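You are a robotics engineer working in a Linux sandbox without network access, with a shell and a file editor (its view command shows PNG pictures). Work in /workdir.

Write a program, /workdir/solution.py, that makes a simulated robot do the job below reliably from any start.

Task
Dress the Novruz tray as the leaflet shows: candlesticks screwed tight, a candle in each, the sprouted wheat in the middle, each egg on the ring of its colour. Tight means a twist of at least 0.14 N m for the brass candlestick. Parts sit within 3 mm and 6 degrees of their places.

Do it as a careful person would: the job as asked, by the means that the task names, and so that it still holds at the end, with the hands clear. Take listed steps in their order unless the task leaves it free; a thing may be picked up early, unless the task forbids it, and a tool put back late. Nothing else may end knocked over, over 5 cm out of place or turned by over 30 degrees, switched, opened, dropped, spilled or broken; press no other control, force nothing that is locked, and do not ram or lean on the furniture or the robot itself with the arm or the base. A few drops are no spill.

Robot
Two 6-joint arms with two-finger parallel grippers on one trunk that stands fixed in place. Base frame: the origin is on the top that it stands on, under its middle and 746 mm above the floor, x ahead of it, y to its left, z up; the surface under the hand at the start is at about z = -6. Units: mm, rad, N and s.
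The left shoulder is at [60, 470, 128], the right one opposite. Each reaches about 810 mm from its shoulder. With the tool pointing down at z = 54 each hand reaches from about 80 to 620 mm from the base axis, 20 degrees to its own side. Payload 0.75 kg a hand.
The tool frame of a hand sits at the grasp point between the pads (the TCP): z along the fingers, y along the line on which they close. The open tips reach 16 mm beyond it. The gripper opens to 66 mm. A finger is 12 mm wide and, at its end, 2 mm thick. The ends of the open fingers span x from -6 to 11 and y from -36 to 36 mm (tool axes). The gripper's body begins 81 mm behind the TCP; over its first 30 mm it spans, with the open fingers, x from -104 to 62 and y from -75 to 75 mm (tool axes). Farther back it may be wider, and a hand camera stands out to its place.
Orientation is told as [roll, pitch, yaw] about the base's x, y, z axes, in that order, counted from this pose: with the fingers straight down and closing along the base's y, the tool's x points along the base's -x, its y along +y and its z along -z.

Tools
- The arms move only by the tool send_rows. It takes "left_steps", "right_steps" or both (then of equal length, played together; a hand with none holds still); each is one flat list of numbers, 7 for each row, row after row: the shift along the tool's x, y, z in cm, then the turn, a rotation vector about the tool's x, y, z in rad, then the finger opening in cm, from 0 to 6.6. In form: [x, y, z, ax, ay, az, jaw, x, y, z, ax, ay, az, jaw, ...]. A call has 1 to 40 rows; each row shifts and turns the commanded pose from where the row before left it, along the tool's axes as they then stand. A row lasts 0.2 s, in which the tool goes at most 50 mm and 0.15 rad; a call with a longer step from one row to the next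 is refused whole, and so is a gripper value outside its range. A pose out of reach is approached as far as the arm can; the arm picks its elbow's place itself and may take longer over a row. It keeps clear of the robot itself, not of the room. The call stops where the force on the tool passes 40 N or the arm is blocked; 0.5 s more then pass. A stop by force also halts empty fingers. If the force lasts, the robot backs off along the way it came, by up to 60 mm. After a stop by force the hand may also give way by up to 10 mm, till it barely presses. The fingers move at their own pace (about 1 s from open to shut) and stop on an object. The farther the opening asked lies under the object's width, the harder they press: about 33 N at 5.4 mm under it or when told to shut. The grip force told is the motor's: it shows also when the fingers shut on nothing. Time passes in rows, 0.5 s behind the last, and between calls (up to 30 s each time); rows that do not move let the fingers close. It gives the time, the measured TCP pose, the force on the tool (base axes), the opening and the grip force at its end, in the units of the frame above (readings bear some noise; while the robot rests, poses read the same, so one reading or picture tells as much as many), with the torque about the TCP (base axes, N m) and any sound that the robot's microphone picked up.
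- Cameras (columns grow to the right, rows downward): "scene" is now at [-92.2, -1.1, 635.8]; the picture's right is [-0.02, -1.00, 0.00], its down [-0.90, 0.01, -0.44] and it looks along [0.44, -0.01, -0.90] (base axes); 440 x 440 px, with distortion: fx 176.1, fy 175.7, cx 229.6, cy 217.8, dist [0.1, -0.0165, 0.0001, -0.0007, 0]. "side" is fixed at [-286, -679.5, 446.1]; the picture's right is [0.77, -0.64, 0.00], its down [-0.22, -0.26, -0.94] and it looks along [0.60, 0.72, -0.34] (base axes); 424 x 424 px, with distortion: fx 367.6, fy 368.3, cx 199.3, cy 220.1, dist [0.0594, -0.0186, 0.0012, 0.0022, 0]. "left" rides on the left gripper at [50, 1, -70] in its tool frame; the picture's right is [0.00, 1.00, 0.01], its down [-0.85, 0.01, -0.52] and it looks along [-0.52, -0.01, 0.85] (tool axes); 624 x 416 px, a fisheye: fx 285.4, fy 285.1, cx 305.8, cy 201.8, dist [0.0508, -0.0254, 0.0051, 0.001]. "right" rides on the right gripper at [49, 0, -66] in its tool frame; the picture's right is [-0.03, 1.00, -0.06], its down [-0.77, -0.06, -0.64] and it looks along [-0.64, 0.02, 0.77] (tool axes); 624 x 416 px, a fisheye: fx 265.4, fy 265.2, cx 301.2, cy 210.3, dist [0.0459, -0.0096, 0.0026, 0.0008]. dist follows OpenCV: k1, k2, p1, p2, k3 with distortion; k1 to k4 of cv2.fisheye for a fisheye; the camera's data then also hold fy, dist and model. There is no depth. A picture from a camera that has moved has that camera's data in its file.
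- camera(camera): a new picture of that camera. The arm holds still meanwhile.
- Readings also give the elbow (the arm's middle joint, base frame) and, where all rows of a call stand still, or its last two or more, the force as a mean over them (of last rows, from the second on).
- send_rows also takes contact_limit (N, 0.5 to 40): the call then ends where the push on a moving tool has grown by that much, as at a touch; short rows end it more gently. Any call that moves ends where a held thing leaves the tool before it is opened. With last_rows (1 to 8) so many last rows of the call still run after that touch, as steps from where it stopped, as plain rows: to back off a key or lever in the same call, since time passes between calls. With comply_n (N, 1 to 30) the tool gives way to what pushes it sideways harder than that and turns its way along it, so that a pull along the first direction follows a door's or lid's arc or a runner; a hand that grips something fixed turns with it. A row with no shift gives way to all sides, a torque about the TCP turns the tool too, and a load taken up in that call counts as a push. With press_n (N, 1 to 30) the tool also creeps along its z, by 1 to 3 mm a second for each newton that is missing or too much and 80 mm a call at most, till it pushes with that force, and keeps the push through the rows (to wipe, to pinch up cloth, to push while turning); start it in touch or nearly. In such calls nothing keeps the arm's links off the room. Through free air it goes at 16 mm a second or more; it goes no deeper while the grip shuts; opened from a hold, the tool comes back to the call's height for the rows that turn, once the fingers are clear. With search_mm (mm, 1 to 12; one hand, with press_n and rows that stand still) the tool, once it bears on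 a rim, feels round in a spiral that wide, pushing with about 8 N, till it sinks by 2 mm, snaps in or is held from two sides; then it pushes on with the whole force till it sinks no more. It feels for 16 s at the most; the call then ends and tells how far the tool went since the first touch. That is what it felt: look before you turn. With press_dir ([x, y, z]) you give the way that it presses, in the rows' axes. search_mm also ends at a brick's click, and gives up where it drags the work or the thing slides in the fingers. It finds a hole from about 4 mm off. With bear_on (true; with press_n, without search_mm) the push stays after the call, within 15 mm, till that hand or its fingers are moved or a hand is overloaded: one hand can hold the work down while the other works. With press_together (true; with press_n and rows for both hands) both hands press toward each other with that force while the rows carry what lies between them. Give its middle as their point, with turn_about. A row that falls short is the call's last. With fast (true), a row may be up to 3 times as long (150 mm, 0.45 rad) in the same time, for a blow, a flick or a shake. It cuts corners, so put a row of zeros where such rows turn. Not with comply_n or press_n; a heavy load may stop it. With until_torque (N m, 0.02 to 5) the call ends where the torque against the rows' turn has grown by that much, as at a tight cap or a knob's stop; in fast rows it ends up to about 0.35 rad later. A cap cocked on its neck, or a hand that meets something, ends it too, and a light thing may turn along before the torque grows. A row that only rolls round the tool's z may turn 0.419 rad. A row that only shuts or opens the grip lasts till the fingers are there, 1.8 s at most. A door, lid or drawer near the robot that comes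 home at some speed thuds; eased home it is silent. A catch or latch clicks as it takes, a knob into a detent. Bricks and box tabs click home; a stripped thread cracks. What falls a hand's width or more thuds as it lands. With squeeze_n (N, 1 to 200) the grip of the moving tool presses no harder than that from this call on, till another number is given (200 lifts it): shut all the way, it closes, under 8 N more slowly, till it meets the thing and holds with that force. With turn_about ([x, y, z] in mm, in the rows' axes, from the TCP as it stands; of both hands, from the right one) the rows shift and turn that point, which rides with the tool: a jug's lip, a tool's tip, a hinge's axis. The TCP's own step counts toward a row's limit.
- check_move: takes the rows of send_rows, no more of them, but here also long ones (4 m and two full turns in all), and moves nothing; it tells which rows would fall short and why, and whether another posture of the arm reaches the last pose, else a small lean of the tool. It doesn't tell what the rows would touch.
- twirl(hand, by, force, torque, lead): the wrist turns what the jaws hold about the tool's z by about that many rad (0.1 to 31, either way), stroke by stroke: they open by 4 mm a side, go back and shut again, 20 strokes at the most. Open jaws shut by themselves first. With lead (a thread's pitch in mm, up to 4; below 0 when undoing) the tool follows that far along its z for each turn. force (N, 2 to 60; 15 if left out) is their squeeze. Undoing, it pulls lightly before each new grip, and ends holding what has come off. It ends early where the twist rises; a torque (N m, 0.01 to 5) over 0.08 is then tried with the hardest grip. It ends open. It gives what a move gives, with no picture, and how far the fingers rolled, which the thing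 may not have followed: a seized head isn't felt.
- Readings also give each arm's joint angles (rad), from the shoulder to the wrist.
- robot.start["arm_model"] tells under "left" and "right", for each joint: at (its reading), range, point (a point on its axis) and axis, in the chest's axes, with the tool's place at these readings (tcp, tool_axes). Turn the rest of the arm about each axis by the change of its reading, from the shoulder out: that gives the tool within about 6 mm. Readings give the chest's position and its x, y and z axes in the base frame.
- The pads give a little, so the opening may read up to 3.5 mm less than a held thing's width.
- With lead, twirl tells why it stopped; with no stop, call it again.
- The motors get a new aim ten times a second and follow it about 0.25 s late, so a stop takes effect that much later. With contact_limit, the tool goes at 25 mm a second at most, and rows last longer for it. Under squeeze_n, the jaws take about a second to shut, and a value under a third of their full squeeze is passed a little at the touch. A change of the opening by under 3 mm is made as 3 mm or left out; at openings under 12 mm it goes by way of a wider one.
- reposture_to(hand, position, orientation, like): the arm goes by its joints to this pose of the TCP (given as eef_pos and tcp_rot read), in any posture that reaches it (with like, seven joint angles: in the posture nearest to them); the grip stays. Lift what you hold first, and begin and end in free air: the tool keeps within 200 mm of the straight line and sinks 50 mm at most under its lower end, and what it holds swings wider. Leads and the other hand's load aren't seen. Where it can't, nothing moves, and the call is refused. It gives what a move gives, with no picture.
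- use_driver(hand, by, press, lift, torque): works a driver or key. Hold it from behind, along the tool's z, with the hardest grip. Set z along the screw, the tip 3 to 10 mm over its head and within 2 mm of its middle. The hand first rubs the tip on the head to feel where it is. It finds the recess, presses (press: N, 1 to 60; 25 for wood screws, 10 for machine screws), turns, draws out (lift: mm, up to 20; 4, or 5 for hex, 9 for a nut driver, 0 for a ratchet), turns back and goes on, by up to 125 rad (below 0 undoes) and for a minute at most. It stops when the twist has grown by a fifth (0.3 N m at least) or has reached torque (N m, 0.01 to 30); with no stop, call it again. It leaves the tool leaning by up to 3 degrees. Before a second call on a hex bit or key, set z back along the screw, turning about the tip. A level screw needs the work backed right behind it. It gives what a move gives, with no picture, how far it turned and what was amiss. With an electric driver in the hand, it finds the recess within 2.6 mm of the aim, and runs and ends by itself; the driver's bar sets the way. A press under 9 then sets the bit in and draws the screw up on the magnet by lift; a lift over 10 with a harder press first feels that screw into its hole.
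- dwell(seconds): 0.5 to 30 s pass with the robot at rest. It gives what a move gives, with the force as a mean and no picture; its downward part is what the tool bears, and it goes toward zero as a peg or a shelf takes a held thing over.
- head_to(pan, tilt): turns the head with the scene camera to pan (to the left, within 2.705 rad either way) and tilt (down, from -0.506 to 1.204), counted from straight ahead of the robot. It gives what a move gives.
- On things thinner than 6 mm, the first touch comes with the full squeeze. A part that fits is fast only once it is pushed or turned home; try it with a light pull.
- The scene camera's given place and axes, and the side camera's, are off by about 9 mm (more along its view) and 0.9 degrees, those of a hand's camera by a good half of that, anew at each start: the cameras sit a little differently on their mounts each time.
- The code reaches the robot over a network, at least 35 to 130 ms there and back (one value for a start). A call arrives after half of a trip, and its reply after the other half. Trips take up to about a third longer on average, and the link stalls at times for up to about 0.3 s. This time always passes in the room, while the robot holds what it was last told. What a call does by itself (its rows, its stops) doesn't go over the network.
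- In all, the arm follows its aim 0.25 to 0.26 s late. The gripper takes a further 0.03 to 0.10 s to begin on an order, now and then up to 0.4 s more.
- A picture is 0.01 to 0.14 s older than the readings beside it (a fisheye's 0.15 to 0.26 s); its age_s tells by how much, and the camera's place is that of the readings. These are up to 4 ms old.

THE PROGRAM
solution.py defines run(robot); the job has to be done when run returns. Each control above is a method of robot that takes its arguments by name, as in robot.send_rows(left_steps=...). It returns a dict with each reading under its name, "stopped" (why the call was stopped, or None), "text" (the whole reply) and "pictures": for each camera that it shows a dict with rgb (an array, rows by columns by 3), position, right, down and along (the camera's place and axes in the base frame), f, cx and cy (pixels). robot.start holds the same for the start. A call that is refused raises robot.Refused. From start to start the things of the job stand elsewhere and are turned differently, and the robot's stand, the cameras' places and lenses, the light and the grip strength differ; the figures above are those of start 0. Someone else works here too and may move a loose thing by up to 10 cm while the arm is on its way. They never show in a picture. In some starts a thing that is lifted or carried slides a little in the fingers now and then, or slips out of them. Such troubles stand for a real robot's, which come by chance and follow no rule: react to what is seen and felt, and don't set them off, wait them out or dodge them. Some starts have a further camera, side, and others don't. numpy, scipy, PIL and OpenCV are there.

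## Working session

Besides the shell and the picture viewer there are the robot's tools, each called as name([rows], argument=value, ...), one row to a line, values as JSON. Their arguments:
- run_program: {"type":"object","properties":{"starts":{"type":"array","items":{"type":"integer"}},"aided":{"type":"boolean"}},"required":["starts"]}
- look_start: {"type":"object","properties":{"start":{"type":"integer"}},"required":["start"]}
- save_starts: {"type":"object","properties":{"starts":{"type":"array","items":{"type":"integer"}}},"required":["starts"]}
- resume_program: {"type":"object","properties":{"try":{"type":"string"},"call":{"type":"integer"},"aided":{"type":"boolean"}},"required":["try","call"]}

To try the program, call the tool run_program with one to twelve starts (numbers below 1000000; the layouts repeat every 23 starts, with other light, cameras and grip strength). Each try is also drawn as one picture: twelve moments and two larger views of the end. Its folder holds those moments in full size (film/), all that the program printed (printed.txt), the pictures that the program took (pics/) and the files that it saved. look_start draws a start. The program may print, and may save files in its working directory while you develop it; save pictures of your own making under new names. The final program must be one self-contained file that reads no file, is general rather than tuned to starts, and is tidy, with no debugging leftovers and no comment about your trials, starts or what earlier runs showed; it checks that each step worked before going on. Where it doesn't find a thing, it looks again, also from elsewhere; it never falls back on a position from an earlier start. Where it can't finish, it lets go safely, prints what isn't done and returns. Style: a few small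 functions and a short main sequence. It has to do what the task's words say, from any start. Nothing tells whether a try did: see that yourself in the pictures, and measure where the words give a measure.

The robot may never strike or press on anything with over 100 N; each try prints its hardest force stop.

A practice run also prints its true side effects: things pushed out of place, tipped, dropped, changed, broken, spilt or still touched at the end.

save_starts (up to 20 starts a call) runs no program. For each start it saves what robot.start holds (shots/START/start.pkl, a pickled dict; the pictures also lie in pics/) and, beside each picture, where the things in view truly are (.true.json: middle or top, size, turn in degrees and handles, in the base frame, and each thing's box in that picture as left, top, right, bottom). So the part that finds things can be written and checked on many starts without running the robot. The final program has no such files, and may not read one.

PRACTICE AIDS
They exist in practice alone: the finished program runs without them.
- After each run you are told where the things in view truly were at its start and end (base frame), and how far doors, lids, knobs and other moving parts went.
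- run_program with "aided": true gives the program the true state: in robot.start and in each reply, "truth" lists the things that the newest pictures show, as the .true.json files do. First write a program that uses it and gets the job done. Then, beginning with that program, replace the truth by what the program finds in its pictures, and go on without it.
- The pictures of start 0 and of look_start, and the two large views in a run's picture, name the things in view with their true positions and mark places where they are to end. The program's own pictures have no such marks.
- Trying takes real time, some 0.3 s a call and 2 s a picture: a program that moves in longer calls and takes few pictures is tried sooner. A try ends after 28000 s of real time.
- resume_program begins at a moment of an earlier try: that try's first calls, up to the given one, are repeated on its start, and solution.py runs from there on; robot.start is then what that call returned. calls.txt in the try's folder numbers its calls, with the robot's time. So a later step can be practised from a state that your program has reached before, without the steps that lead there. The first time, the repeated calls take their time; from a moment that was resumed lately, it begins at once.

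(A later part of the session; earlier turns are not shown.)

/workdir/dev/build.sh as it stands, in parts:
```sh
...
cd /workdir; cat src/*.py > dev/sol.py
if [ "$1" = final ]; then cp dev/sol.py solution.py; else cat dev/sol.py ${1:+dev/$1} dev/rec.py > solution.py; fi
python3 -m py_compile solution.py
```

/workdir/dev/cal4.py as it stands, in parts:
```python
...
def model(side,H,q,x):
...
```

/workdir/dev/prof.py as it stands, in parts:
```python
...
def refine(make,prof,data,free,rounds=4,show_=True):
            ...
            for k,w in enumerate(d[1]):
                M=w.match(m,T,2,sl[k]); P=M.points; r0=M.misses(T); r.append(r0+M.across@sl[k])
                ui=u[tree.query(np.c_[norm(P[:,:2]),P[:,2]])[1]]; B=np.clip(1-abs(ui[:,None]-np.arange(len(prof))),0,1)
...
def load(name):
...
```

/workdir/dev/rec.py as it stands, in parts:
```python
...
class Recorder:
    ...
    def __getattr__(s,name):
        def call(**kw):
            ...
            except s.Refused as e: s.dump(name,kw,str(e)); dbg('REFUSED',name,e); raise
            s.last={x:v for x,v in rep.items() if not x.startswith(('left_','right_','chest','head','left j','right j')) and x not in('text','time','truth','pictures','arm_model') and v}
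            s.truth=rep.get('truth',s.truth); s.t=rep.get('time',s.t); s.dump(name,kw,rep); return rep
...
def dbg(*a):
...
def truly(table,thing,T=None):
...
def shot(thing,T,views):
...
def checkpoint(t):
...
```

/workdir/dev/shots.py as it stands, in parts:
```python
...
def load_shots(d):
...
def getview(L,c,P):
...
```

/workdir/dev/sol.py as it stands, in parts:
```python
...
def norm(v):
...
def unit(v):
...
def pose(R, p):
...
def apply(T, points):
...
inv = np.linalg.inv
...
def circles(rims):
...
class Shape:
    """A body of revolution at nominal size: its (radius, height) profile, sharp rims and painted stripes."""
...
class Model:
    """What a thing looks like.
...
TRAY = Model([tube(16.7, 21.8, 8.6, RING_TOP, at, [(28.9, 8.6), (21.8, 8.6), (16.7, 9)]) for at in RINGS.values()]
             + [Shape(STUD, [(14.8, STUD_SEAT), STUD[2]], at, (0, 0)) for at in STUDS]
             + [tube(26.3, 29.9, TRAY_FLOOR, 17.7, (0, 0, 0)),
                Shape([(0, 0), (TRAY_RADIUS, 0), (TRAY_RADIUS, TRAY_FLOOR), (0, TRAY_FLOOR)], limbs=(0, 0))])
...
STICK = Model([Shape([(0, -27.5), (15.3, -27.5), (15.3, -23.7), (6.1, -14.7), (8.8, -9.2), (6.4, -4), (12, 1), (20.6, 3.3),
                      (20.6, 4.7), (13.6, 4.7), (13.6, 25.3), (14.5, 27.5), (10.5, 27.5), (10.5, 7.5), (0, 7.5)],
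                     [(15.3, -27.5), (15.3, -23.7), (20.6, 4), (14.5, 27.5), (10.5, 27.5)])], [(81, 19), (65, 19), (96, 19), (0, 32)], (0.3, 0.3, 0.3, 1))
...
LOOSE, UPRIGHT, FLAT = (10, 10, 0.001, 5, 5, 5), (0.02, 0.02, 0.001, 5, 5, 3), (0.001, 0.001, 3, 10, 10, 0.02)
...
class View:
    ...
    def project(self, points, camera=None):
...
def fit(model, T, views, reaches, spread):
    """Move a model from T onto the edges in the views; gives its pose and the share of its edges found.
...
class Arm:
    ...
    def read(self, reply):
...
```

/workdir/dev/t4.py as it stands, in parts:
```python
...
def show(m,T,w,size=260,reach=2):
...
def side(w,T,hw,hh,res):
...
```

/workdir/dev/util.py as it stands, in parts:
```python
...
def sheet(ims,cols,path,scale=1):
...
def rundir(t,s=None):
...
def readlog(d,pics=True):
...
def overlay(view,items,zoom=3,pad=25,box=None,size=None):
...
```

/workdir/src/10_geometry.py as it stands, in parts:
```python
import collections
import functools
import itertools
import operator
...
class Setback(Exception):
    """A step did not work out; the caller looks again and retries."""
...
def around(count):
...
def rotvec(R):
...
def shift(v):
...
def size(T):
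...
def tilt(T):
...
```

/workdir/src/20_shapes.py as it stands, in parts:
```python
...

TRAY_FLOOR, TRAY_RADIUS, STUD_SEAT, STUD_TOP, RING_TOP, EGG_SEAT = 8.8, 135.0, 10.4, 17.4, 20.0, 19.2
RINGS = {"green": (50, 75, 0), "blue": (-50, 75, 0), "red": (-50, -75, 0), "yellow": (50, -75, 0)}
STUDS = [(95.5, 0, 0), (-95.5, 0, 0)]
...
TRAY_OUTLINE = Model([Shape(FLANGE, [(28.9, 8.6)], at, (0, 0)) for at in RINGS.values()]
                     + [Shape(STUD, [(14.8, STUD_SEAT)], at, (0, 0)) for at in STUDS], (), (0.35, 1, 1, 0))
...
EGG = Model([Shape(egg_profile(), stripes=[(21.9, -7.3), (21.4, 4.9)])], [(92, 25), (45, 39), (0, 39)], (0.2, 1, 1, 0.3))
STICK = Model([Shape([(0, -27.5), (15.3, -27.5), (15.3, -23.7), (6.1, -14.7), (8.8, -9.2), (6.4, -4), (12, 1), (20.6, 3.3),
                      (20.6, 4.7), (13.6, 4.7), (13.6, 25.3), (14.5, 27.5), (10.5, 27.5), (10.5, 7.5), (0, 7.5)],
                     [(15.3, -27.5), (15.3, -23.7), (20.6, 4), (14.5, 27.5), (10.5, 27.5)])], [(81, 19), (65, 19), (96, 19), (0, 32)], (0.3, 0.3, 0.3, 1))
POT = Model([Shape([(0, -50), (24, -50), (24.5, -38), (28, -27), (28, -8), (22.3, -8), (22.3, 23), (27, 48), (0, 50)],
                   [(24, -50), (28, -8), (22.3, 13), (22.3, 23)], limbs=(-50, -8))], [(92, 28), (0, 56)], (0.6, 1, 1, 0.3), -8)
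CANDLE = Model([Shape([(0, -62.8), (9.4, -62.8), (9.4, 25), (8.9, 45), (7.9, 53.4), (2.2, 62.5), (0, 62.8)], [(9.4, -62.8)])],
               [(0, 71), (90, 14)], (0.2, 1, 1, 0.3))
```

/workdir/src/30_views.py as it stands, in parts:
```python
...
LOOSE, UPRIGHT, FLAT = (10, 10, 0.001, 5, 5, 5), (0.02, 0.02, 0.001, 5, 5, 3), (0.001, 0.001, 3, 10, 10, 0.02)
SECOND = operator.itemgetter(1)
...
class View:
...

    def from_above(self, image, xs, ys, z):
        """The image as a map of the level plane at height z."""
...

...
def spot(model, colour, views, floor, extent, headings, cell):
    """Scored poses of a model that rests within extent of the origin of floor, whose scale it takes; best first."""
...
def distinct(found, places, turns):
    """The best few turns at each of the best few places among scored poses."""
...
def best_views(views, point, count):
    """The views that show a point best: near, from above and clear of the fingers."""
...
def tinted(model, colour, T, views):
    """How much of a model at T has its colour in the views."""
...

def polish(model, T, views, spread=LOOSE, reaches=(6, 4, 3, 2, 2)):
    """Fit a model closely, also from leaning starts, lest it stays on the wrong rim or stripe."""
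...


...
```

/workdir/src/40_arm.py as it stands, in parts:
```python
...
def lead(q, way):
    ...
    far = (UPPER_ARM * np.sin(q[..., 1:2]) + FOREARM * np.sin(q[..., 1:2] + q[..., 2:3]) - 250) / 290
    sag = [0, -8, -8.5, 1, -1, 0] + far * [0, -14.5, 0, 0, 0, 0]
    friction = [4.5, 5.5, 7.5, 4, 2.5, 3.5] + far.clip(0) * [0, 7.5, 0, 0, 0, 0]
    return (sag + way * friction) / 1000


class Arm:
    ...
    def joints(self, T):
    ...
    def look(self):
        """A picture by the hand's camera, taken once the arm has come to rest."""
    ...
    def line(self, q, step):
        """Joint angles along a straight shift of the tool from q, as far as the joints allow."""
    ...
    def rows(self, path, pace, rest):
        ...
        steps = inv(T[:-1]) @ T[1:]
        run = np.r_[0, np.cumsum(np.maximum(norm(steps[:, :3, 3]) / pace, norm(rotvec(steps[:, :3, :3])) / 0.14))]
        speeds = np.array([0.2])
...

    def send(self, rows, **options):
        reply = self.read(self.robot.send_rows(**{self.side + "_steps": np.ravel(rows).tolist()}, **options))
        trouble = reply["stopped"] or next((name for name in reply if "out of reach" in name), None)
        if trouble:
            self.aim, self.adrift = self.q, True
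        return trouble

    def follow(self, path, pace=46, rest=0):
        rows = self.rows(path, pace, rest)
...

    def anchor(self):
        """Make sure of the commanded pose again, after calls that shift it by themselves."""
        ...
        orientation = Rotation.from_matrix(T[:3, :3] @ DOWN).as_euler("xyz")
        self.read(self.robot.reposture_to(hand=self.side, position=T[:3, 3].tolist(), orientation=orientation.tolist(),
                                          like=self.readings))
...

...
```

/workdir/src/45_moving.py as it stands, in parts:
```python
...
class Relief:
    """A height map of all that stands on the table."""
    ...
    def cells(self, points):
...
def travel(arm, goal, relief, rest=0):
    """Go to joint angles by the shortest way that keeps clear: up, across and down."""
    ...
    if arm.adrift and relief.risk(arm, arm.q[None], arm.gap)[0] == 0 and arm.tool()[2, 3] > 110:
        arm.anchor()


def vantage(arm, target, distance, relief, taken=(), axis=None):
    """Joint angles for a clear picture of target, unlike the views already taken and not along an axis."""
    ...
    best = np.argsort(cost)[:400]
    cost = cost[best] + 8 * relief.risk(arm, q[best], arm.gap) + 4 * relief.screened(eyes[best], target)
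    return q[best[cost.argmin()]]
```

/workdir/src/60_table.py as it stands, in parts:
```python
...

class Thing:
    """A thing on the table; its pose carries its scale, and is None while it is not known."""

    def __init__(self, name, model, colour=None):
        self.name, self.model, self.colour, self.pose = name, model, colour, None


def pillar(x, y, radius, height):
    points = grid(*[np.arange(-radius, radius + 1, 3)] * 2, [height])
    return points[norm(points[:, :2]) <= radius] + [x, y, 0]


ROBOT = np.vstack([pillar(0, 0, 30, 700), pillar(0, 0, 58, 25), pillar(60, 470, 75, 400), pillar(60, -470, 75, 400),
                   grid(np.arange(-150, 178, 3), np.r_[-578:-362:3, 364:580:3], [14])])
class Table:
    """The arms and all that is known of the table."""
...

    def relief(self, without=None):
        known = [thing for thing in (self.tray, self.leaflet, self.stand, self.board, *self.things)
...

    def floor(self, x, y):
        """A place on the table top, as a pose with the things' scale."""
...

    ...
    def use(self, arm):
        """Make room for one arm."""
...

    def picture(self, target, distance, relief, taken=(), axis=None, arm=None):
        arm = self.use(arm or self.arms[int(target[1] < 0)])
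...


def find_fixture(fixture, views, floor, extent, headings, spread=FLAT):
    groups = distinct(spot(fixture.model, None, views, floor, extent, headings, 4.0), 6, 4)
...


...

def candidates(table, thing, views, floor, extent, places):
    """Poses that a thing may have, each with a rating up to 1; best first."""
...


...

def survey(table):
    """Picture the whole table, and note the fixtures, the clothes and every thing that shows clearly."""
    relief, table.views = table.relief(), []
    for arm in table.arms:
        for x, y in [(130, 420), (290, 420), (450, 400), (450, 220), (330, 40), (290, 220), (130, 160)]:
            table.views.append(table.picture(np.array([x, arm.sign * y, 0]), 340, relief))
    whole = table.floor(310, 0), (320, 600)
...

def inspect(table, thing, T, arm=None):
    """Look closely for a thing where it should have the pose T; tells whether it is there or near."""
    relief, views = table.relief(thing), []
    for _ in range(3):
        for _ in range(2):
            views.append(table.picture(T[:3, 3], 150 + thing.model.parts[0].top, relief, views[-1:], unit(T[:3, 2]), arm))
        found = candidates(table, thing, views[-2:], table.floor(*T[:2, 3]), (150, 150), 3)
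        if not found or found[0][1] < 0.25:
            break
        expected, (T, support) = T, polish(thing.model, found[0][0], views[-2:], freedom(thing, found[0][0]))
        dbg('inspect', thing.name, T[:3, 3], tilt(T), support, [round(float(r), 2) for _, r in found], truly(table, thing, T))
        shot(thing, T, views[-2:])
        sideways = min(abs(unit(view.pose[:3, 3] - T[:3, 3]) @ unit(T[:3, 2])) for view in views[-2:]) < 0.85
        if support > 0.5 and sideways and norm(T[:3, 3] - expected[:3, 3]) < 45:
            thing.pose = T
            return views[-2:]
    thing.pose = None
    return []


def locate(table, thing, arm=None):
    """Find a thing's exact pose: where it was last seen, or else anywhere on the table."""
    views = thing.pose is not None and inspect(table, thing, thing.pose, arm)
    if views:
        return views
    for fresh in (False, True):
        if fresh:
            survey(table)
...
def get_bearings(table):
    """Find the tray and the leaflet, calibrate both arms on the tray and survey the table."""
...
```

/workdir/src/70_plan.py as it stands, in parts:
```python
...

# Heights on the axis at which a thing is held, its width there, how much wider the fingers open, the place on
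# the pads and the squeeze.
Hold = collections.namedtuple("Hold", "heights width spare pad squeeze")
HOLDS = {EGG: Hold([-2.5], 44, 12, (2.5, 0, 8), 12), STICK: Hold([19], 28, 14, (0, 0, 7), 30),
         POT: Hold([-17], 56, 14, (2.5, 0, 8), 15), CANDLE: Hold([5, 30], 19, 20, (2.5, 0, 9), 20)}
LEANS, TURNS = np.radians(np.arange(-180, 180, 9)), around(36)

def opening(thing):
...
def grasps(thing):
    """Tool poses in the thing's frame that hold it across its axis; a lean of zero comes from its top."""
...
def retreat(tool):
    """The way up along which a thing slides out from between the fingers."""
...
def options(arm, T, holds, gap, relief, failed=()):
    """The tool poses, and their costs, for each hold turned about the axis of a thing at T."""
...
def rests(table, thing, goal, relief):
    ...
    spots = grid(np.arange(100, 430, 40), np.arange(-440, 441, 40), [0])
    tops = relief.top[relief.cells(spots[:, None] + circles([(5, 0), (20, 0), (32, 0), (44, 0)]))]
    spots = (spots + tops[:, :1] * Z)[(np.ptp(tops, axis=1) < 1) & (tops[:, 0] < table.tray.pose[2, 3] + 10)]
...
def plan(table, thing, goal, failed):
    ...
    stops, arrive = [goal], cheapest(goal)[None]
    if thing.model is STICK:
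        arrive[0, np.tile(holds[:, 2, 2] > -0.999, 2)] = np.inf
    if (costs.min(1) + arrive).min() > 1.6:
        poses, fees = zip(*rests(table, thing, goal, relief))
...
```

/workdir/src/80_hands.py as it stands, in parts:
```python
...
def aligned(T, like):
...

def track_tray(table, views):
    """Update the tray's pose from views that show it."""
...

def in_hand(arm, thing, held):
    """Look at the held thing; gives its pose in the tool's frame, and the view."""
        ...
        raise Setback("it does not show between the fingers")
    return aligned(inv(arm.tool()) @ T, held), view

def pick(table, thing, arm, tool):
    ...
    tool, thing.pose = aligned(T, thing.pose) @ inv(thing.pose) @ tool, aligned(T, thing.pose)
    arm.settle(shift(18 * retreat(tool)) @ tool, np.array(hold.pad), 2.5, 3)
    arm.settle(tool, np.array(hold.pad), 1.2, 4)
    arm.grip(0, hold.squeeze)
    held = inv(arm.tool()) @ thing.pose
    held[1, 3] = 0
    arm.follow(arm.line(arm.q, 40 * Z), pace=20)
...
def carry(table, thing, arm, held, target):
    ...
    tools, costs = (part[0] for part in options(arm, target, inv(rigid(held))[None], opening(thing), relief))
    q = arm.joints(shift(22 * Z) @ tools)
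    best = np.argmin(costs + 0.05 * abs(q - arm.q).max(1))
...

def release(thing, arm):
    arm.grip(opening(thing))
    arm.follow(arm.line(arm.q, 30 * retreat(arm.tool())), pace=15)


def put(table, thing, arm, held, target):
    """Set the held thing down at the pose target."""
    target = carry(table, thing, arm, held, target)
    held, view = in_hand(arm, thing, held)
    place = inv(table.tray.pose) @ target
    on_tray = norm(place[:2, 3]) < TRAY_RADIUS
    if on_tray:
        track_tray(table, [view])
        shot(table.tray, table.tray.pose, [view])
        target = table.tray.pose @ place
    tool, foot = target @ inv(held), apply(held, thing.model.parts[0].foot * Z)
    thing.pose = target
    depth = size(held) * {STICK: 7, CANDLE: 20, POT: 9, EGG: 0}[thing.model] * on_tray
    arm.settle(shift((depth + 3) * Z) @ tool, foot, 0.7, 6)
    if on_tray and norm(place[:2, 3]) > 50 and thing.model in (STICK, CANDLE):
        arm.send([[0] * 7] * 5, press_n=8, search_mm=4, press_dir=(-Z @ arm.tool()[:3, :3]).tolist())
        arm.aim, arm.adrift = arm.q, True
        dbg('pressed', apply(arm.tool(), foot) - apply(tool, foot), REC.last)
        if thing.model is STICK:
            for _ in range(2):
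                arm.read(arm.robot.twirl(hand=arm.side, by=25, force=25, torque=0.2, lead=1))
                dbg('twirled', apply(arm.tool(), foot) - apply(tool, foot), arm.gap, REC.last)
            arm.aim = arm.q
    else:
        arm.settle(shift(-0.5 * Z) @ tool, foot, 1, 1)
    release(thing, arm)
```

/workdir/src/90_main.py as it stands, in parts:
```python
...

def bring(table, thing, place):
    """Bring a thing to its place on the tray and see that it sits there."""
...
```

```bash
cd /workdir/dev && sed -i 's/M=w.match(m,T,2,sl\[k\]); P=M.points; r0/M=w.match(m,T,2,sl[k]); P=M.points\n                if not len(P): continue\n                r0/' prof.py && cat > t23.py <<'E'
from shots import *; from prof import refine
d=rundir(10,15); L=readlog(d); ck=pickle.load(open(d+'/ck170.pkl','rb')); tray=ck['things'][0]['pose']
D=[];U=[];S=[]
for n,name,T,vs in load_shots(d):
    if name=='tray' or n in(151,187): continue
    V=[getview(L,c,P) for c,P,_ in vs]
    if len(V)==1: S.append((n,T,V)); continue
    if norm(T[:2,3]-tray[:2,3])<130:
        ref=None
        for v in V:
            T6,s6=fit(TRAY,tray,[v],(8,6,4,3,2,1.5),(3,3,3,10,10,10)); v.pose=tray@inv(T6)@v.pose
    if 170<n<184: U+=V; T0=T.copy()
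    else: D.append([fit(STICK,T,V,(8,6,4,3),LOOSE)[0],V])
T0[:3,3]=[265.3,0.9,31]; D.append([T0,U]); D.append([T0,U])
p=STICK.parts[0].profile; fr=np.ones((15,2)); fr[[0,13,14]]=0; fr[[9],1]=0
def make(p):
    p=p.copy(); p[0,1]=p[1,1]; p[9,1]=p[8,1]; p[13,0]=p[12,0]; return Model([Shape(p,[p[1],p[2],(p[7]+p[8])/2,p[11],p[12]])],(),STICK.weights)
refine(make,p,D,fr*1e-3,1)
p=refine(make,p,D,fr*2,6)
for m in (STICK,make(p)):
    o=[]
    for T,V in D[:-1]:
        for v in V:
            T1,s=fit(m,T,[v],(4,3,2,2),(10,10,1e-3,20,20,20)); o.append((T1-T)[:3,3]@unit(v.pose[:3,3]-T[:3,3]))
    print(np.mean(o),np.std(o))
print([ (n,round(float(fit(make(p),T,V,(4,3,2,2),LOOSE)[0][2,3]-T[2,3]),1)) for n,T,V in S])
m=make(p); ims=[]
for n,T,V in S:
    if n in (78,105,201,203): T=fit(m,T,V,(4,3,2,2),LOOSE)[0]; ims+=[show(m,T,V[0],330),side(V[0],T,33,33,.2)]
sheet(ims,4,'a.png')
E
python3 t23.py
```

```text
0.662 [0.76 0.6  0.61 0.63 0.73 0.72 0.71 0.6  0.6 ]
[(0.0, -27.5), (15.3, -27.5), (15.3, -23.7), (6.1, -14.7), (8.8, -9.2), (6.4, -4.0), (12.0, 1.0), (20.6, 3.3), (20.6, 4.7), (13.6, 4.7), (13.6, 25.3), (14.5, 27.5), (10.5, 27.5), (10.5, 7.5), (0.0, 7.5)]
0.73 [0.81 0.67 0.66 0.72 0.75 0.74 0.7  0.76 0.76]
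[(0.0, -27.5), (15.6, -27.6), (15.7, -23.7), (6.7, -15.3), (9.2, -9.5), (6.6, -4.3), (12.5, 0.6), (20.9, 2.2), (20.5, 6.6), (13.8, 4.7), (14.1, 26.0), (15.0, 27.4), (10.0, 26.9), (10.5, 7.5), (0.0, 7.5)]
0.8483212389445839 2.1414451526679055
-0.3104294562671762 0.7438272501247826
[(71, -0.5), (76, -0.3), (78, -0.2), (97, -1.1), (103, -0.6), (105, -0.2), (123, -1.3), (132, -0.8), (134, -0.4), (157, -0.8), (162, 0.0), (164, 0.9), (196, -1.6), (201, -1.2), (203, -0.7), (227, -0.5), (232, -0.4), (234, 0.1)]
```

View /workdir/v/a.png

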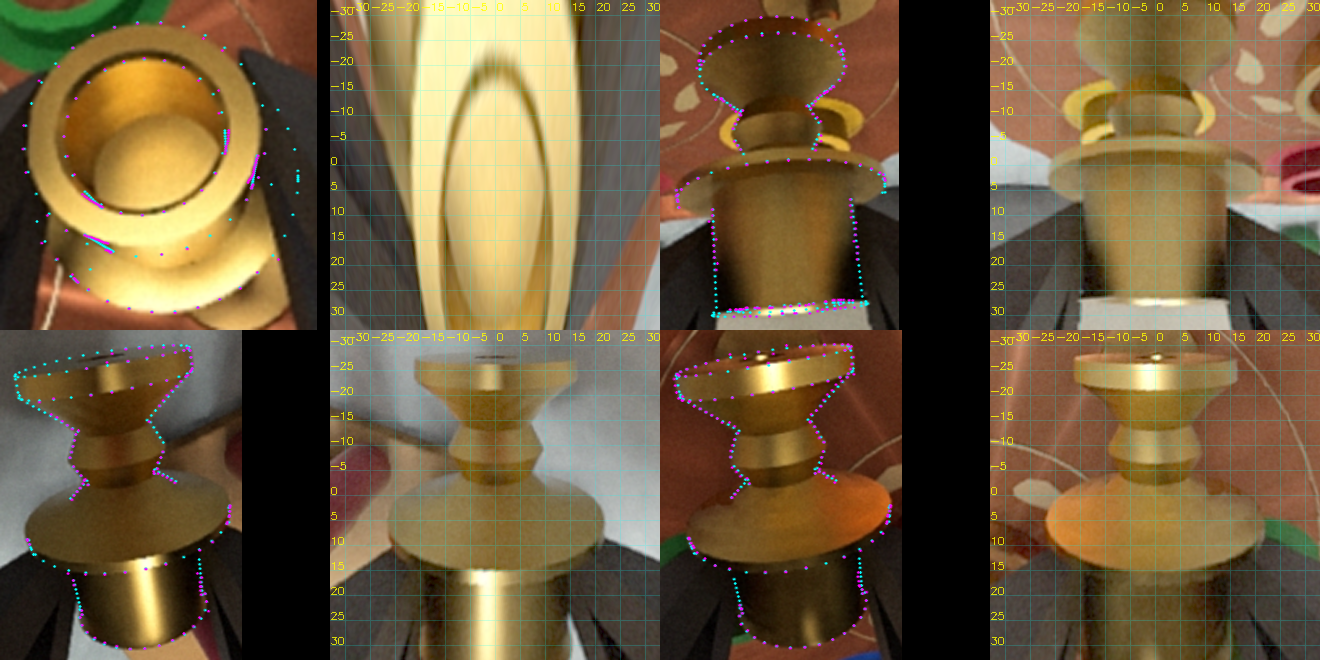

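```bash
cd /workdir/dev && python3 - <<'E'
s=open('t23.py').read()
s=s[:s.index('p=STICK.parts')]+'''
p=np.array([(0,-27.5),(15.7,-27.5),(15.7,-23.7),(6.7,-15),(9.2,-9.5),(6.6,-4.3),(21,3.2),(21,4.8),(13.9,4.8),(14,25.3),(15,26),(15,27.5),(11.3,27.5),(10,26.6),(10,7.5),(0,7.5)])
fr=np.ones((16,2)); fr[[0,12,14,15]]=0; fr[[8,9,10],1]=0
def make(p):
    p=p.copy(); p[0,1]=p[1,1]; p[8,1]=p[7,1]; p[14,0]=p[13,0]; p[12,1]=p[11,1]; return Model([Shape(p,p[[1,2,6,7,11,13]],limbs=(-99,99))],(),STICK.weights)
m=make(p); H=[[fit(m,T,V,(4,3,2,2),LOOSE)[0],V] for n,T,V in S]
p=refine(make,p,D+H,fr*2,6); m=make(p)
o=[]
for T,V in D[:-1]:
    for v in V:
        T1,s=fit(m,T,[v],(4,3,2,2),(10,10,1e-3,20,20,20)); o.append((T1-T)[:3,3]@unit(v.pose[:3,3]-T[:3,3]))
print(np.mean(o),np.std(o))
ims=[]
for (n,_,_),(T,V) in zip(S,H):
    t=min([t for t in L[n][2]['truth'] if 'stick' in t['name']],key=lambda t:norm(t['centre']-T[:3,3])); print(n,T[:3,3]-t['centre']+[1.6,1,1.7],end=' ')
    if n in (78,164):
        v=V[0]; ims+=[overlay(v,[(v.project(apply(T,circles([(p[13,0],z)]))),c) for z,c in [(7.5,(0,255,255)),(11.5,(255,0,255)),(p[13,1],(0,0,255))]],size=500,pad=15)]
sheet(ims,4,'a.png')
'''
open('t24.py','w').write(s)
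E
python3 t24.py
```

```text
0.69 [0.69 0.69 0.68 0.76 0.7  0.76 0.7  0.75 0.75 0.69 0.65 0.72 0.7  0.68 0.71 0.64 0.66 0.66 0.65 0.54 0.57 0.69 0.7  0.65 0.8  0.76 0.65]
[(0.0, -27.5), (15.7, -27.6), (15.8, -23.7), (6.5, -15.3), (9.3, -9.6), (6.2, -3.6), (20.8, 2.3), (20.8, 4.4), (13.9, 4.8), (14.1, 25.3), (14.3, 26.0), (14.9, 27.3), (11.3, 27.5), (10.0, 26.5), (10.0, 7.5), (0.0, 7.5)]
-0.23438543867602896 0.6615214591873662
71 [-1.21  0.05  1.96] 76 [-0.03 -0.92  1.63] 78 [-0.97 -0.18  4.13] 97 [-0.49 -0.58  0.98] 103 [-0.87 -0.97  0.94] 105 [-0.25  0.29  1.42] 123 [-0.11 -0.45  0.5 ] 132 [-0.09 -0.64  1.23] 134 [-0.45  0.04  1.8 ] 157 [ 1.41 -0.66  1.72] 162 [ 1.7  -0.49  1.83] 164 [-0.5  -1.05  2.55] 196 [-2.35 -1.46  0.26] 201 [-2.49 -1.71  1.41] 203 [-0.44 -0.42  1.52] 227 [-0.05 -0.53  0.86] 232 [-0.19 -1.27  0.93] 234 [-0.01  0.14  1.94] 
```

View /workdir/v/a.png

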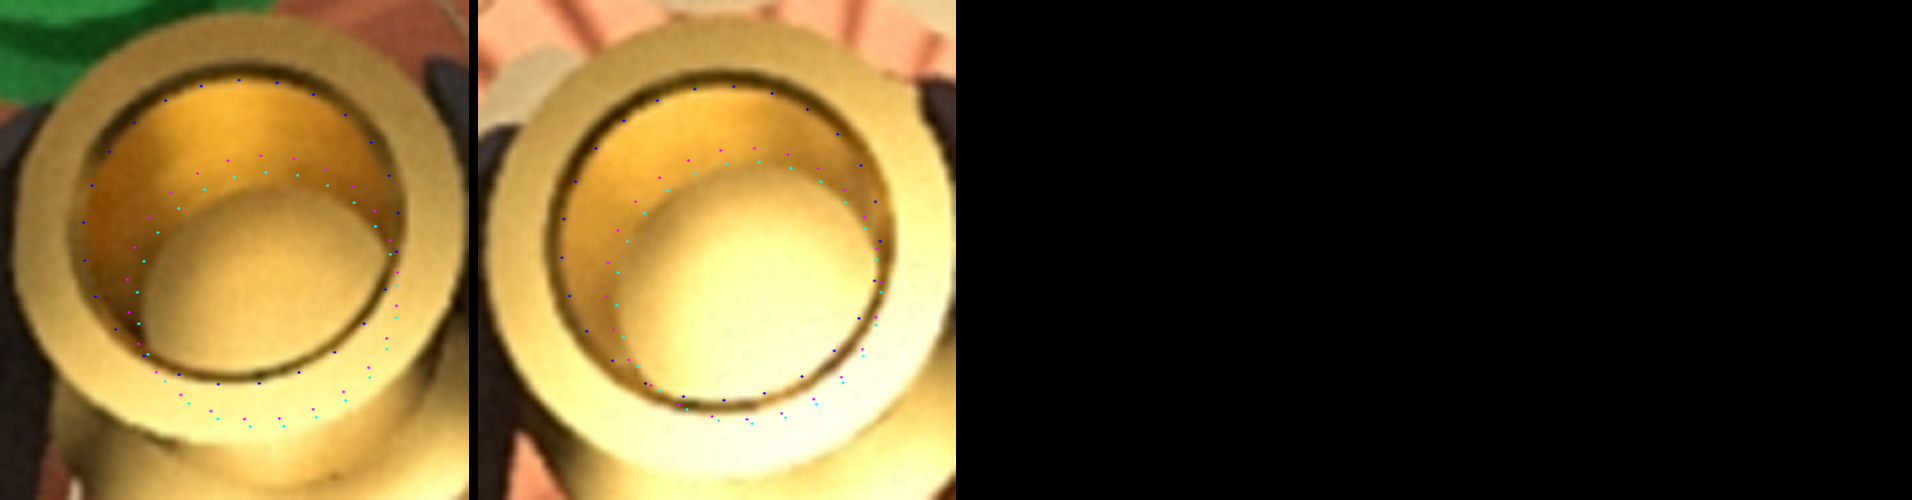

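```bash
cd /workdir && cat > dev/ed.py <<'E'
def sub(path, old, new):
    path='/workdir/'+path; s=open(path).read()
    assert s.count(old)==1, (path, s.count(old), old[:60])
    open(path,'w').write(s.replace(old,new))
def between(path, start, end, new):
    path='/workdir/'+path; s=open(path).read(); a=s.index(start); b=s.index(end,a) if end else len(s)
    open(path,'w').write(s[:a]+new+s[b:])
E
cd dev && python3 - <<'E'
from ed import *
between('src/20_shapes.py','STICK = Model','POT = Model','''STICK = Model([Shape([(0, -27.5), (15.8, -27.5), (15.8, -23.7), (6.5, -15.3), (9.3, -9.6), (6.2, -3.6), (20.9, 2.3), (20.9, 4.4),
                      (14, 4.4), (14.1, 25.5), (15, 27.5), (11.4, 27.5), (10.1, 26.6), (10.1, 5), (0, 5)],
                     [(15.8, -27.5), (15.8, -23.7), (20.9, 2.3), (20.9, 4.4), (15, 27.5), (10.1, 26.6)])],
              [(81, 19), (65, 19), (96, 19), (0, 32)], (0.3, 0.3, 0.3, 1))
''')
sub('src/20_shapes.py','= 8.8, 135.0','= 8.2, 135.0')
sub('src/10_geometry.py','import collections\n','import collections\nimport copy\n')
sub('src/30_views.py','''    def from_above(''','''    def without(self, clouds):
        """The same view, blind where the clouds of points stand in it."""
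        view, shown = copy.copy(self), np.uint8(self.clear > 0)
        for cloud in clouds:
            cv2.fillConvexPoly(shown, cv2.convexHull(np.int32(self.project(cloud))), 0)
        view.clear = cv2.distanceTransform(shown, cv2.DIST_L2, 3)
        return view

    def from_above(''')
between('src/40_arm.py','    sag = [0','    return (sag','''    sag = [0, -8, -7, 1, -1, 0] + far * [0, -14.5, 0, 0, 0, 0]
    friction = [5.3, 5, 4.3, 3, 2.7, 2.5] + far.clip(0) * [0, 9.5, 0, 0, 0, 0]
''')
sub('src/40_arm.py','norm(rotvec(steps[:, :3, :3])) / 0.14))]','norm(rotvec(steps[:, :3, :3])) * 330 / pace))]')
between('src/40_arm.py','    def send(self','    def follow','''    def call(self, control, **arguments):
        """Use one of the robot's controls; gives what stopped it, if anything."""
        try:
            reply = self.read(control(**arguments))
        except self.robot.Refused as refusal:
            return str(refusal)
        return reply["stopped"] or next((name for name in reply if "out of reach" in name), None)

    def send(self, rows, **options):
        return self.call(self.robot.send_rows, **{self.side + "_steps": np.ravel(rows).tolist()}, **options)

''')
sub('src/40_arm.py','''            if trouble:
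                raise Setback(trouble)''','''            if trouble:
                self.aim, self.adrift = self.q, True
                raise Setback(trouble)''')
between('src/40_arm.py','        self.read(self.robot.reposture_to',None,'''        self.adrift = self.call(self.robot.reposture_to, hand=self.side, position=T[:3, 3].tolist(),
                                orientation=orientation.tolist(), like=self.readings)

    def settle(self, T, point=Z, tolerance=np.inf):
        """Ease the tool to T, correcting till a point that rides with it lies within tolerance."""
        goal = self.joints(T)
        if abs(goal - self.q).max() > 0.8 or norm(self.tool(goal)[:3, 3] - T[:3, 3]) > 1:
            raise Setback("the pose is out of reach")
        for attempt in range(6):
            self.follow([goal], pace=7)
            self.trim = np.clip(self.trim + 0.6 * (goal - self.q), -0.025, 0.025)
            miss = apply(self.tool(), point) - apply(T, point)
            dbg('settle', miss, (self.q - goal) * 1000)
            if norm(miss * [1, 1, 0.5]) < tolerance * (1 + 0.12 * attempt):
                break

    def stay(self):
        """Aim at where the arm is, so that it leans on nothing."""
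        self.way = np.zeros(6)
        self.follow([self.q])

    def press(self, force, **options):
        """Press straight down."""
        before = self.q
        stopped = self.send([[0] * 7] * 5, press_n=force, press_dir=(-Z @ self.tool()[:3, :3]).tolist(), **options)
        self.aim, self.adrift = self.q + (0 if stopped else self.aim - before), True
        dbg('press', (self.tool() - self.tool(before))[:3, 3], REC.last)

    def twirl(self, **options):
        before = self.q
        stopped = self.call(self.robot.twirl, hand=self.side, **options)
        self.aim, self.adrift, self.jaw = self.aim + self.q - before, True, self.gap
        dbg('twirl', (self.tool() - self.tool(before))[:3, 3], before[5], self.q[5], self.gap, REC.last)
        return stopped or ""

    def grip(self, jaw, squeeze=200):
        self.jaw = jaw
        self.send([[0, 0, 0, 0, 0, 0, jaw / 10]] * 3, squeeze_n=squeeze)
        dbg('grip', jaw, self.gap)
''')
sub('src/45_moving.py','''        arm.anchor()''','''        arm.anchor()
        arm.trim *= 0''')
between('src/60_table.py','class Thing','def pillar','''class Thing:
    """A thing on the table; its pose carries its scale, and is None while it is not known."""

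    def __init__(self, name, model, colour=None):
        self.name, self.model, self.colour, self.pose, self.placed = name, model, colour, None, False

    def cloud(self):
        return apply(self.pose, self.model.cloud)


''')
between('src/60_table.py','    def relief(','    def floor','''    def others(self, thing):
        return [other for other in self.things if other is not thing and other.pose is not None]

    def relief(self, without=None):
        fixtures = [fixture for fixture in (self.tray, self.leaflet, self.stand, self.board) if fixture.pose is not None]
        return Relief(np.vstack([ROBOT, self.clutter, *map(Thing.cloud, fixtures + self.others(without))]), self.tray.pose[2, 3])

    def unhidden(self, view, thing, point):
        """The view without the other things that stand nearer to its camera than a point."""
        eye = view.pose[:3, 3]
        return view.without(other.cloud()[::5] for other in self.others(thing) if norm(other.pose[:3, 3] - eye) < norm(point - eye))

''')
between('src/60_table.py','def candidates','def survey','''def rate(thing, T, support, views):
    return support * min(1, 2 * tinted(thing.model, thing.colour, T, views))


def candidates(table, thing, views, floor, extent, places):
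    """Poses that a thing may have, each with a rating up to 1; best first."""
    taken = cKDTree(np.vstack([apply(other.pose, 0.5 * other.model.cloud[::9]) for other in table.others(thing)] + [ROBOT[:1]]))
    found = spot(thing.model, thing.colour, views, floor, extent, around(24), 2.0)
    rated = []
    for group in distinct([entry for entry in found if taken.query(entry[1][:3, 3])[0] > 14], places, 5):
        near = best_views(views, group[0][1][:3, 3], 4)
        T, _ = max((fit(thing.model, T, near, (6, 4, 3), freedom(thing, T)) for _, T in group), key=SECOND)
        T, support = fit(thing.model, T, near, (4, 3, 2), freedom(thing, T))
        rated.append((T, rate(thing, T, support, near)))
    return sorted(rated, key=SECOND, reverse=True)


def freedom(thing, T):
    """Things with a flat foot stand straight, if they stand."""
    return UPRIGHT if thing.model is not EGG and tilt(T) < 0.5 else LOOSE


''')
between('src/60_table.py','def inspect','def locate','''def inspect(table, thing, T, arm=None):
    """Look closely for a thing where it should have the pose T; gives the views if it is there or near."""
    relief, views = table.relief(thing), []
    for _ in range(3):
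        expected, thing.pose = T[:3, 3], T
        for _ in range(2):
            view = table.picture(expected, 150 + thing.model.parts[0].top, views[-1:], unit(T[:3, 2]), arm, thing)
            views = [*views[-1:], table.unhidden(view, thing, expected)]
        T, support = polish(thing.model, T, views)
        if rate(thing, T, support, views) < 0.6:
            found = candidates(table, thing, views, table.floor(*expected[:2]), (150, 150), 3)
            T, support = max([(T, support)] + [polish(thing.model, start, views) for start, _ in found[:2]],
                             key=lambda entry: rate(thing, *entry, views))
        rating = rate(thing, T, support, views)
        dbg('inspect', thing.name, T[:3, 3], tilt(T), support, rating, truly(table, thing, T))
        shot(thing, T, views)
        sideways = min(abs(unit(view.pose[:3, 3] - T[:3, 3]) @ unit(T[:3, 2])) for view in views) < 0.85
        if rating > 0.45 and sideways and norm(T[:3, 3] - expected) < 45:
            thing.pose = T
            return views
        if rating < 0.25:
            break
    thing.pose = None
    return []


''')
sub('src/60_table.py','    relief, views = table.relief(thing), []\n','    views = []\n')
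between('src/60_table.py','    def picture(','def find_fixture','''    def picture(self, target, distance, taken=(), axis=None, arm=None, thing=None):
        arm, relief = self.use(arm or self.arms[int(target[1] < 0)]), self.relief()
        travel(arm, vantage(arm, target, distance, relief, self.relief(thing) if thing else relief, taken, axis), relief, rest=1)
        return arm.look()


''')
sub('src/60_table.py','    relief, table.views = table.relief(), []\n','    table.views = []\n')
sub('src/60_table.py','0]), 340, relief))','0]), 340))')
sub('src/45_moving.py','def vantage(arm, target, distance, relief, taken=(), axis=None):','def vantage(arm, target, distance, relief, screens, taken, axis):')
sub('src/45_moving.py','4 * relief.screened','4 * screens.screened')
sub('src/30_views.py','def polish(model, T, views, spread=LOOSE, reaches=(6, 4, 3, 2, 2)):','def polish(model, T, views, spread=LOOSE, reaches=(10, 7, 5, 3, 2, 2)):')
between('src/70_plan.py','    tops = relief.top','    lying =','''    cells = relief.cells(spots[:, None] + circles([(1, 0), (18, 0)]))
    high, low = relief.layers[cells][..., -1].max(1), relief.layers[cells][..., 0].min(1)
    flat = (high - low < 1) & (high < table.tray.pose[2, 3] + 10) & (norm(spots - table.tray.pose[:3, 3]) > TRAY_RADIUS)
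    spots = (spots + high[:, None] * Z)[flat]
    spots = spots[np.argsort(norm(spots - middle))][:40]
''')
sub('src/70_plan.py','''    if thing.model is STICK:
        arrive[0, np.tile(holds[:, 2, 2] > -0.999, 2)] = np.inf
''','')
between('src/80_hands.py','def track_tray','def in_hand','''def track_tray(table, views, T):
    """Update the pose of the tray, and of what is placed on it, from views that show it near T."""
    views = [view.without(thing.cloud()[::5] for thing in table.others(None)) for view in views]
    T, _ = fit(TRAY_OUTLINE, T, views, (10, 8, 6, 4), FLAT)
    T, support = fit(TRAY, T, views, (4, 3, 2, 1.5), np.add(FLAT, [0, 0, 0, 0, 0, 1]))
    dbg('tray', (T - table.tray.pose)[:3, 3], support)
    shot(table.tray, T, views)
    if support < 0.35:
        raise Setback("the tray is not where it was")
    table.tray.pose = pose(T[:3, :3], [*T[:2, 3], table.tray.pose[2, 3]])
    return T


''')
between('src/80_hands.py','    arm.settle(shift(18','    arm.grip(0','''    arm.settle(shift(20 * retreat(tool)) @ tool, np.array(hold.pad), 2.0)
    arm.settle(shift(7 * retreat(tool)) @ tool)
    arm.settle(tool, np.array(hold.pad), 1.2)
''')
between('src/80_hands.py','def release',None,'''def release(thing, arm):
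    arm.stay()
    arm.grip(opening(thing))
    arm.follow(arm.line(arm.q, 30 * retreat(arm.tool())), pace=10)


def put(table, thing, arm, held, target):
    """Set the held thing down at the pose target."""
    target = carry(table, thing, arm, held, target)
    place = inv(table.tray.pose) @ target
    on_tray = norm(place[:2, 3]) < TRAY_RADIUS
    socket = on_tray and (thing.model is not STICK or norm(place[:2, 3]) > 50)
    depth = size(held) * HOLDS[thing.model].depth * socket
    for height in (9, 3):
        held, view = in_hand(arm, thing, held)
        if on_tray:
            target = track_tray(table, [view], table.tray.pose) @ place
        tool, foot = aligned(target, thing.pose) @ inv(held), apply(held, thing.model.parts[0].foot * Z)
        arm.settle(shift((depth + height + 3) * Z) @ tool)
        arm.settle(shift((depth + height) * Z) @ tool, foot, height / 4)
    thing.pose = target
    if socket and thing.model in (STICK, CANDLE):
        arm.press(8, search_mm=4)
    else:
        arm.settle(shift(-1 * Z) @ tool)
    dbg('down', apply(arm.tool(), foot) - apply(tool, foot)); in_hand(arm, thing, held)
    release(thing, arm)


def transfer(table, thing, arm, tool, target):
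    """Move a thing to the pose target; if that goes wrong while it is held, put it back."""
    origin = thing.pose
    try:
        put(table, thing, arm, pick(table, thing, arm, tool), target)
    except Setback:
        if not arm.jaw and arm.gap > 8:
            travel(arm, arm.joints(shift(30 * Z) @ arm.grasp), table.relief(thing))
            arm.settle(arm.grasp)
            thing.pose = origin
        release(thing, arm)
        raise


def tighten(table, stick):
    """Screw a candlestick down on its stud; tells whether it got tight."""
    relief, hold = table.relief(stick), grasps(stick)[LEANS == 0]
    choices = [(cost + 0.3 * abs(arm.joints(tool)[5]), arm, tool) for arm in table.arms
               for tool, cost in zip(*(part[0] for part in options(arm, stick.pose, hold, opening(stick), relief)))]
    _, arm, tool = min(choices, key=lambda choice: choice[0])
    arm.jaw = opening(stick)
    travel(table.use(arm), arm.joints(shift(30 * Z) @ tool), table.relief())
    for height in (20, 7, 0):
        arm.settle(shift(height * Z) @ tool, Z, 0.8 + height / 10)
    for _ in range(3):
        stopped = arm.twirl(by=25, force=20, torque=0.22, lead=1)
        if stopped:
            break
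    release(stick, arm)
    return stopped
''')
sub('src/80_hands.py','''    return aligned(inv(arm.tool()) @ T, held), view''','''    thing.pose = aligned(T, arm.tool() @ held)
    return inv(arm.tool()) @ thing.pose, view''')
sub('src/80_hands.py','''    held = inv(arm.tool()) @ thing.pose
''','''    arm.grasp, held = arm.tool(), inv(arm.tool()) @ thing.pose
''')
sub('src/80_hands.py','shift(22 * Z) @ tools','shift((HOLDS[thing.model].depth + 20) * Z) @ tools')
between('src/70_plan.py','# Heights on','LEANS, T','''# Heights on the axis at which a thing is held, its width there, how much wider the fingers open, the place on
# the pads, the squeeze, and how deep the thing goes into its seat.
Hold = collections.namedtuple("Hold", "heights width spare pad squeeze depth")
HOLDS = {EGG: Hold([-2.5], 44, 12, (2.5, 0, 8), 12, 0), STICK: Hold([19], 28, 14, (0, 0, 7), 30, 7),
         POT: Hold([-17], 56, 14, (2.5, 0, 8), 15, 9.5), CANDLE: Hold([5, 30], 19, 20, (2.5, 0, 9), 20, 22.5)}
''')
between('src/90_main.py','def bring',None,'''def sits(table, thing, place, views):
    """Whether the views show a thing upright in its place on the tray."""
    if norm(apply(inv(table.tray.pose), thing.pose[:3, 3]) - place) > 20:
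        return False
    off = apply(inv(track_tray(table, views, table.tray.pose)), thing.pose[:3, 3]) - place
    dbg('RESULT', thing.name, off, tilt(thing.pose), truly(table, thing))
    return norm(off[:2]) < 2 and abs(off[2]) < (7 if thing.model is STICK else 3) and tilt(thing.pose) < 4


def bring(table, thing, place):
    """Bring a thing to its place on the tray and see that it sits there."""
    arm, failed = None, []
    for _ in range(4):
        checkpoint(table)
        try:
            thing.placed = sits(table, thing, place, locate(table, thing, arm))
            if thing.placed:
                break
            arm, tool, stop = plan(table, thing, table.tray.pose @ shift(place), failed)
            failed.append(tool)
            transfer(table, thing, arm, tool, stop)
            failed.pop()
        except Setback as setback:
            dbg('SETBACK', thing.name, setback)
    return thing.placed


def leaflet_steps(table):
    """The things and their places on the tray, in the leaflet's order."""
    def leftward(place):
        return apply(table.tray.pose, np.array(place))[1]

    studs = sorted(STUDS, key=leftward, reverse=True)
    eggs = sorted(table.eggs, key=lambda egg: leftward(RINGS[egg.colour]))
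    return ([(stick, stud + (STUD_SEAT + 27.5) * Z) for stick, stud in zip(table.sticks, studs)]
            + [(table.wheat, (TRAY_FLOOR + 50) * Z)]
            + [(egg, RINGS[egg.colour] + (RING_TOP + EGG_SEAT) * Z) for egg in eggs]
            + [(candle, stud + (STUD_SEAT + 32.5 + 62.8) * Z) for candle, stud in zip(table.candles, studs)])


def run(robot):
    table = Table(robot)
    get_bearings(table)
    work(table)


def work(table):
    for thing, place in leaflet_steps(table):
        if not thing.placed and bring(table, thing, place) and thing.model is STICK:
            thing.pose = table.tray.pose @ shift(place + 3 * Z)
            tighten(table, thing)
            sits(table, thing, place, locate(table, thing))
''')
sub('dev/rec.py',"if not x.startswith(('left_','right_','chest','head','left j','right j'))","if not x.startswith(('left_','right_','chest','head','left j','right j','stopped in'))")
E
cd .. && dev/build.sh
```

```text
(no output)
```

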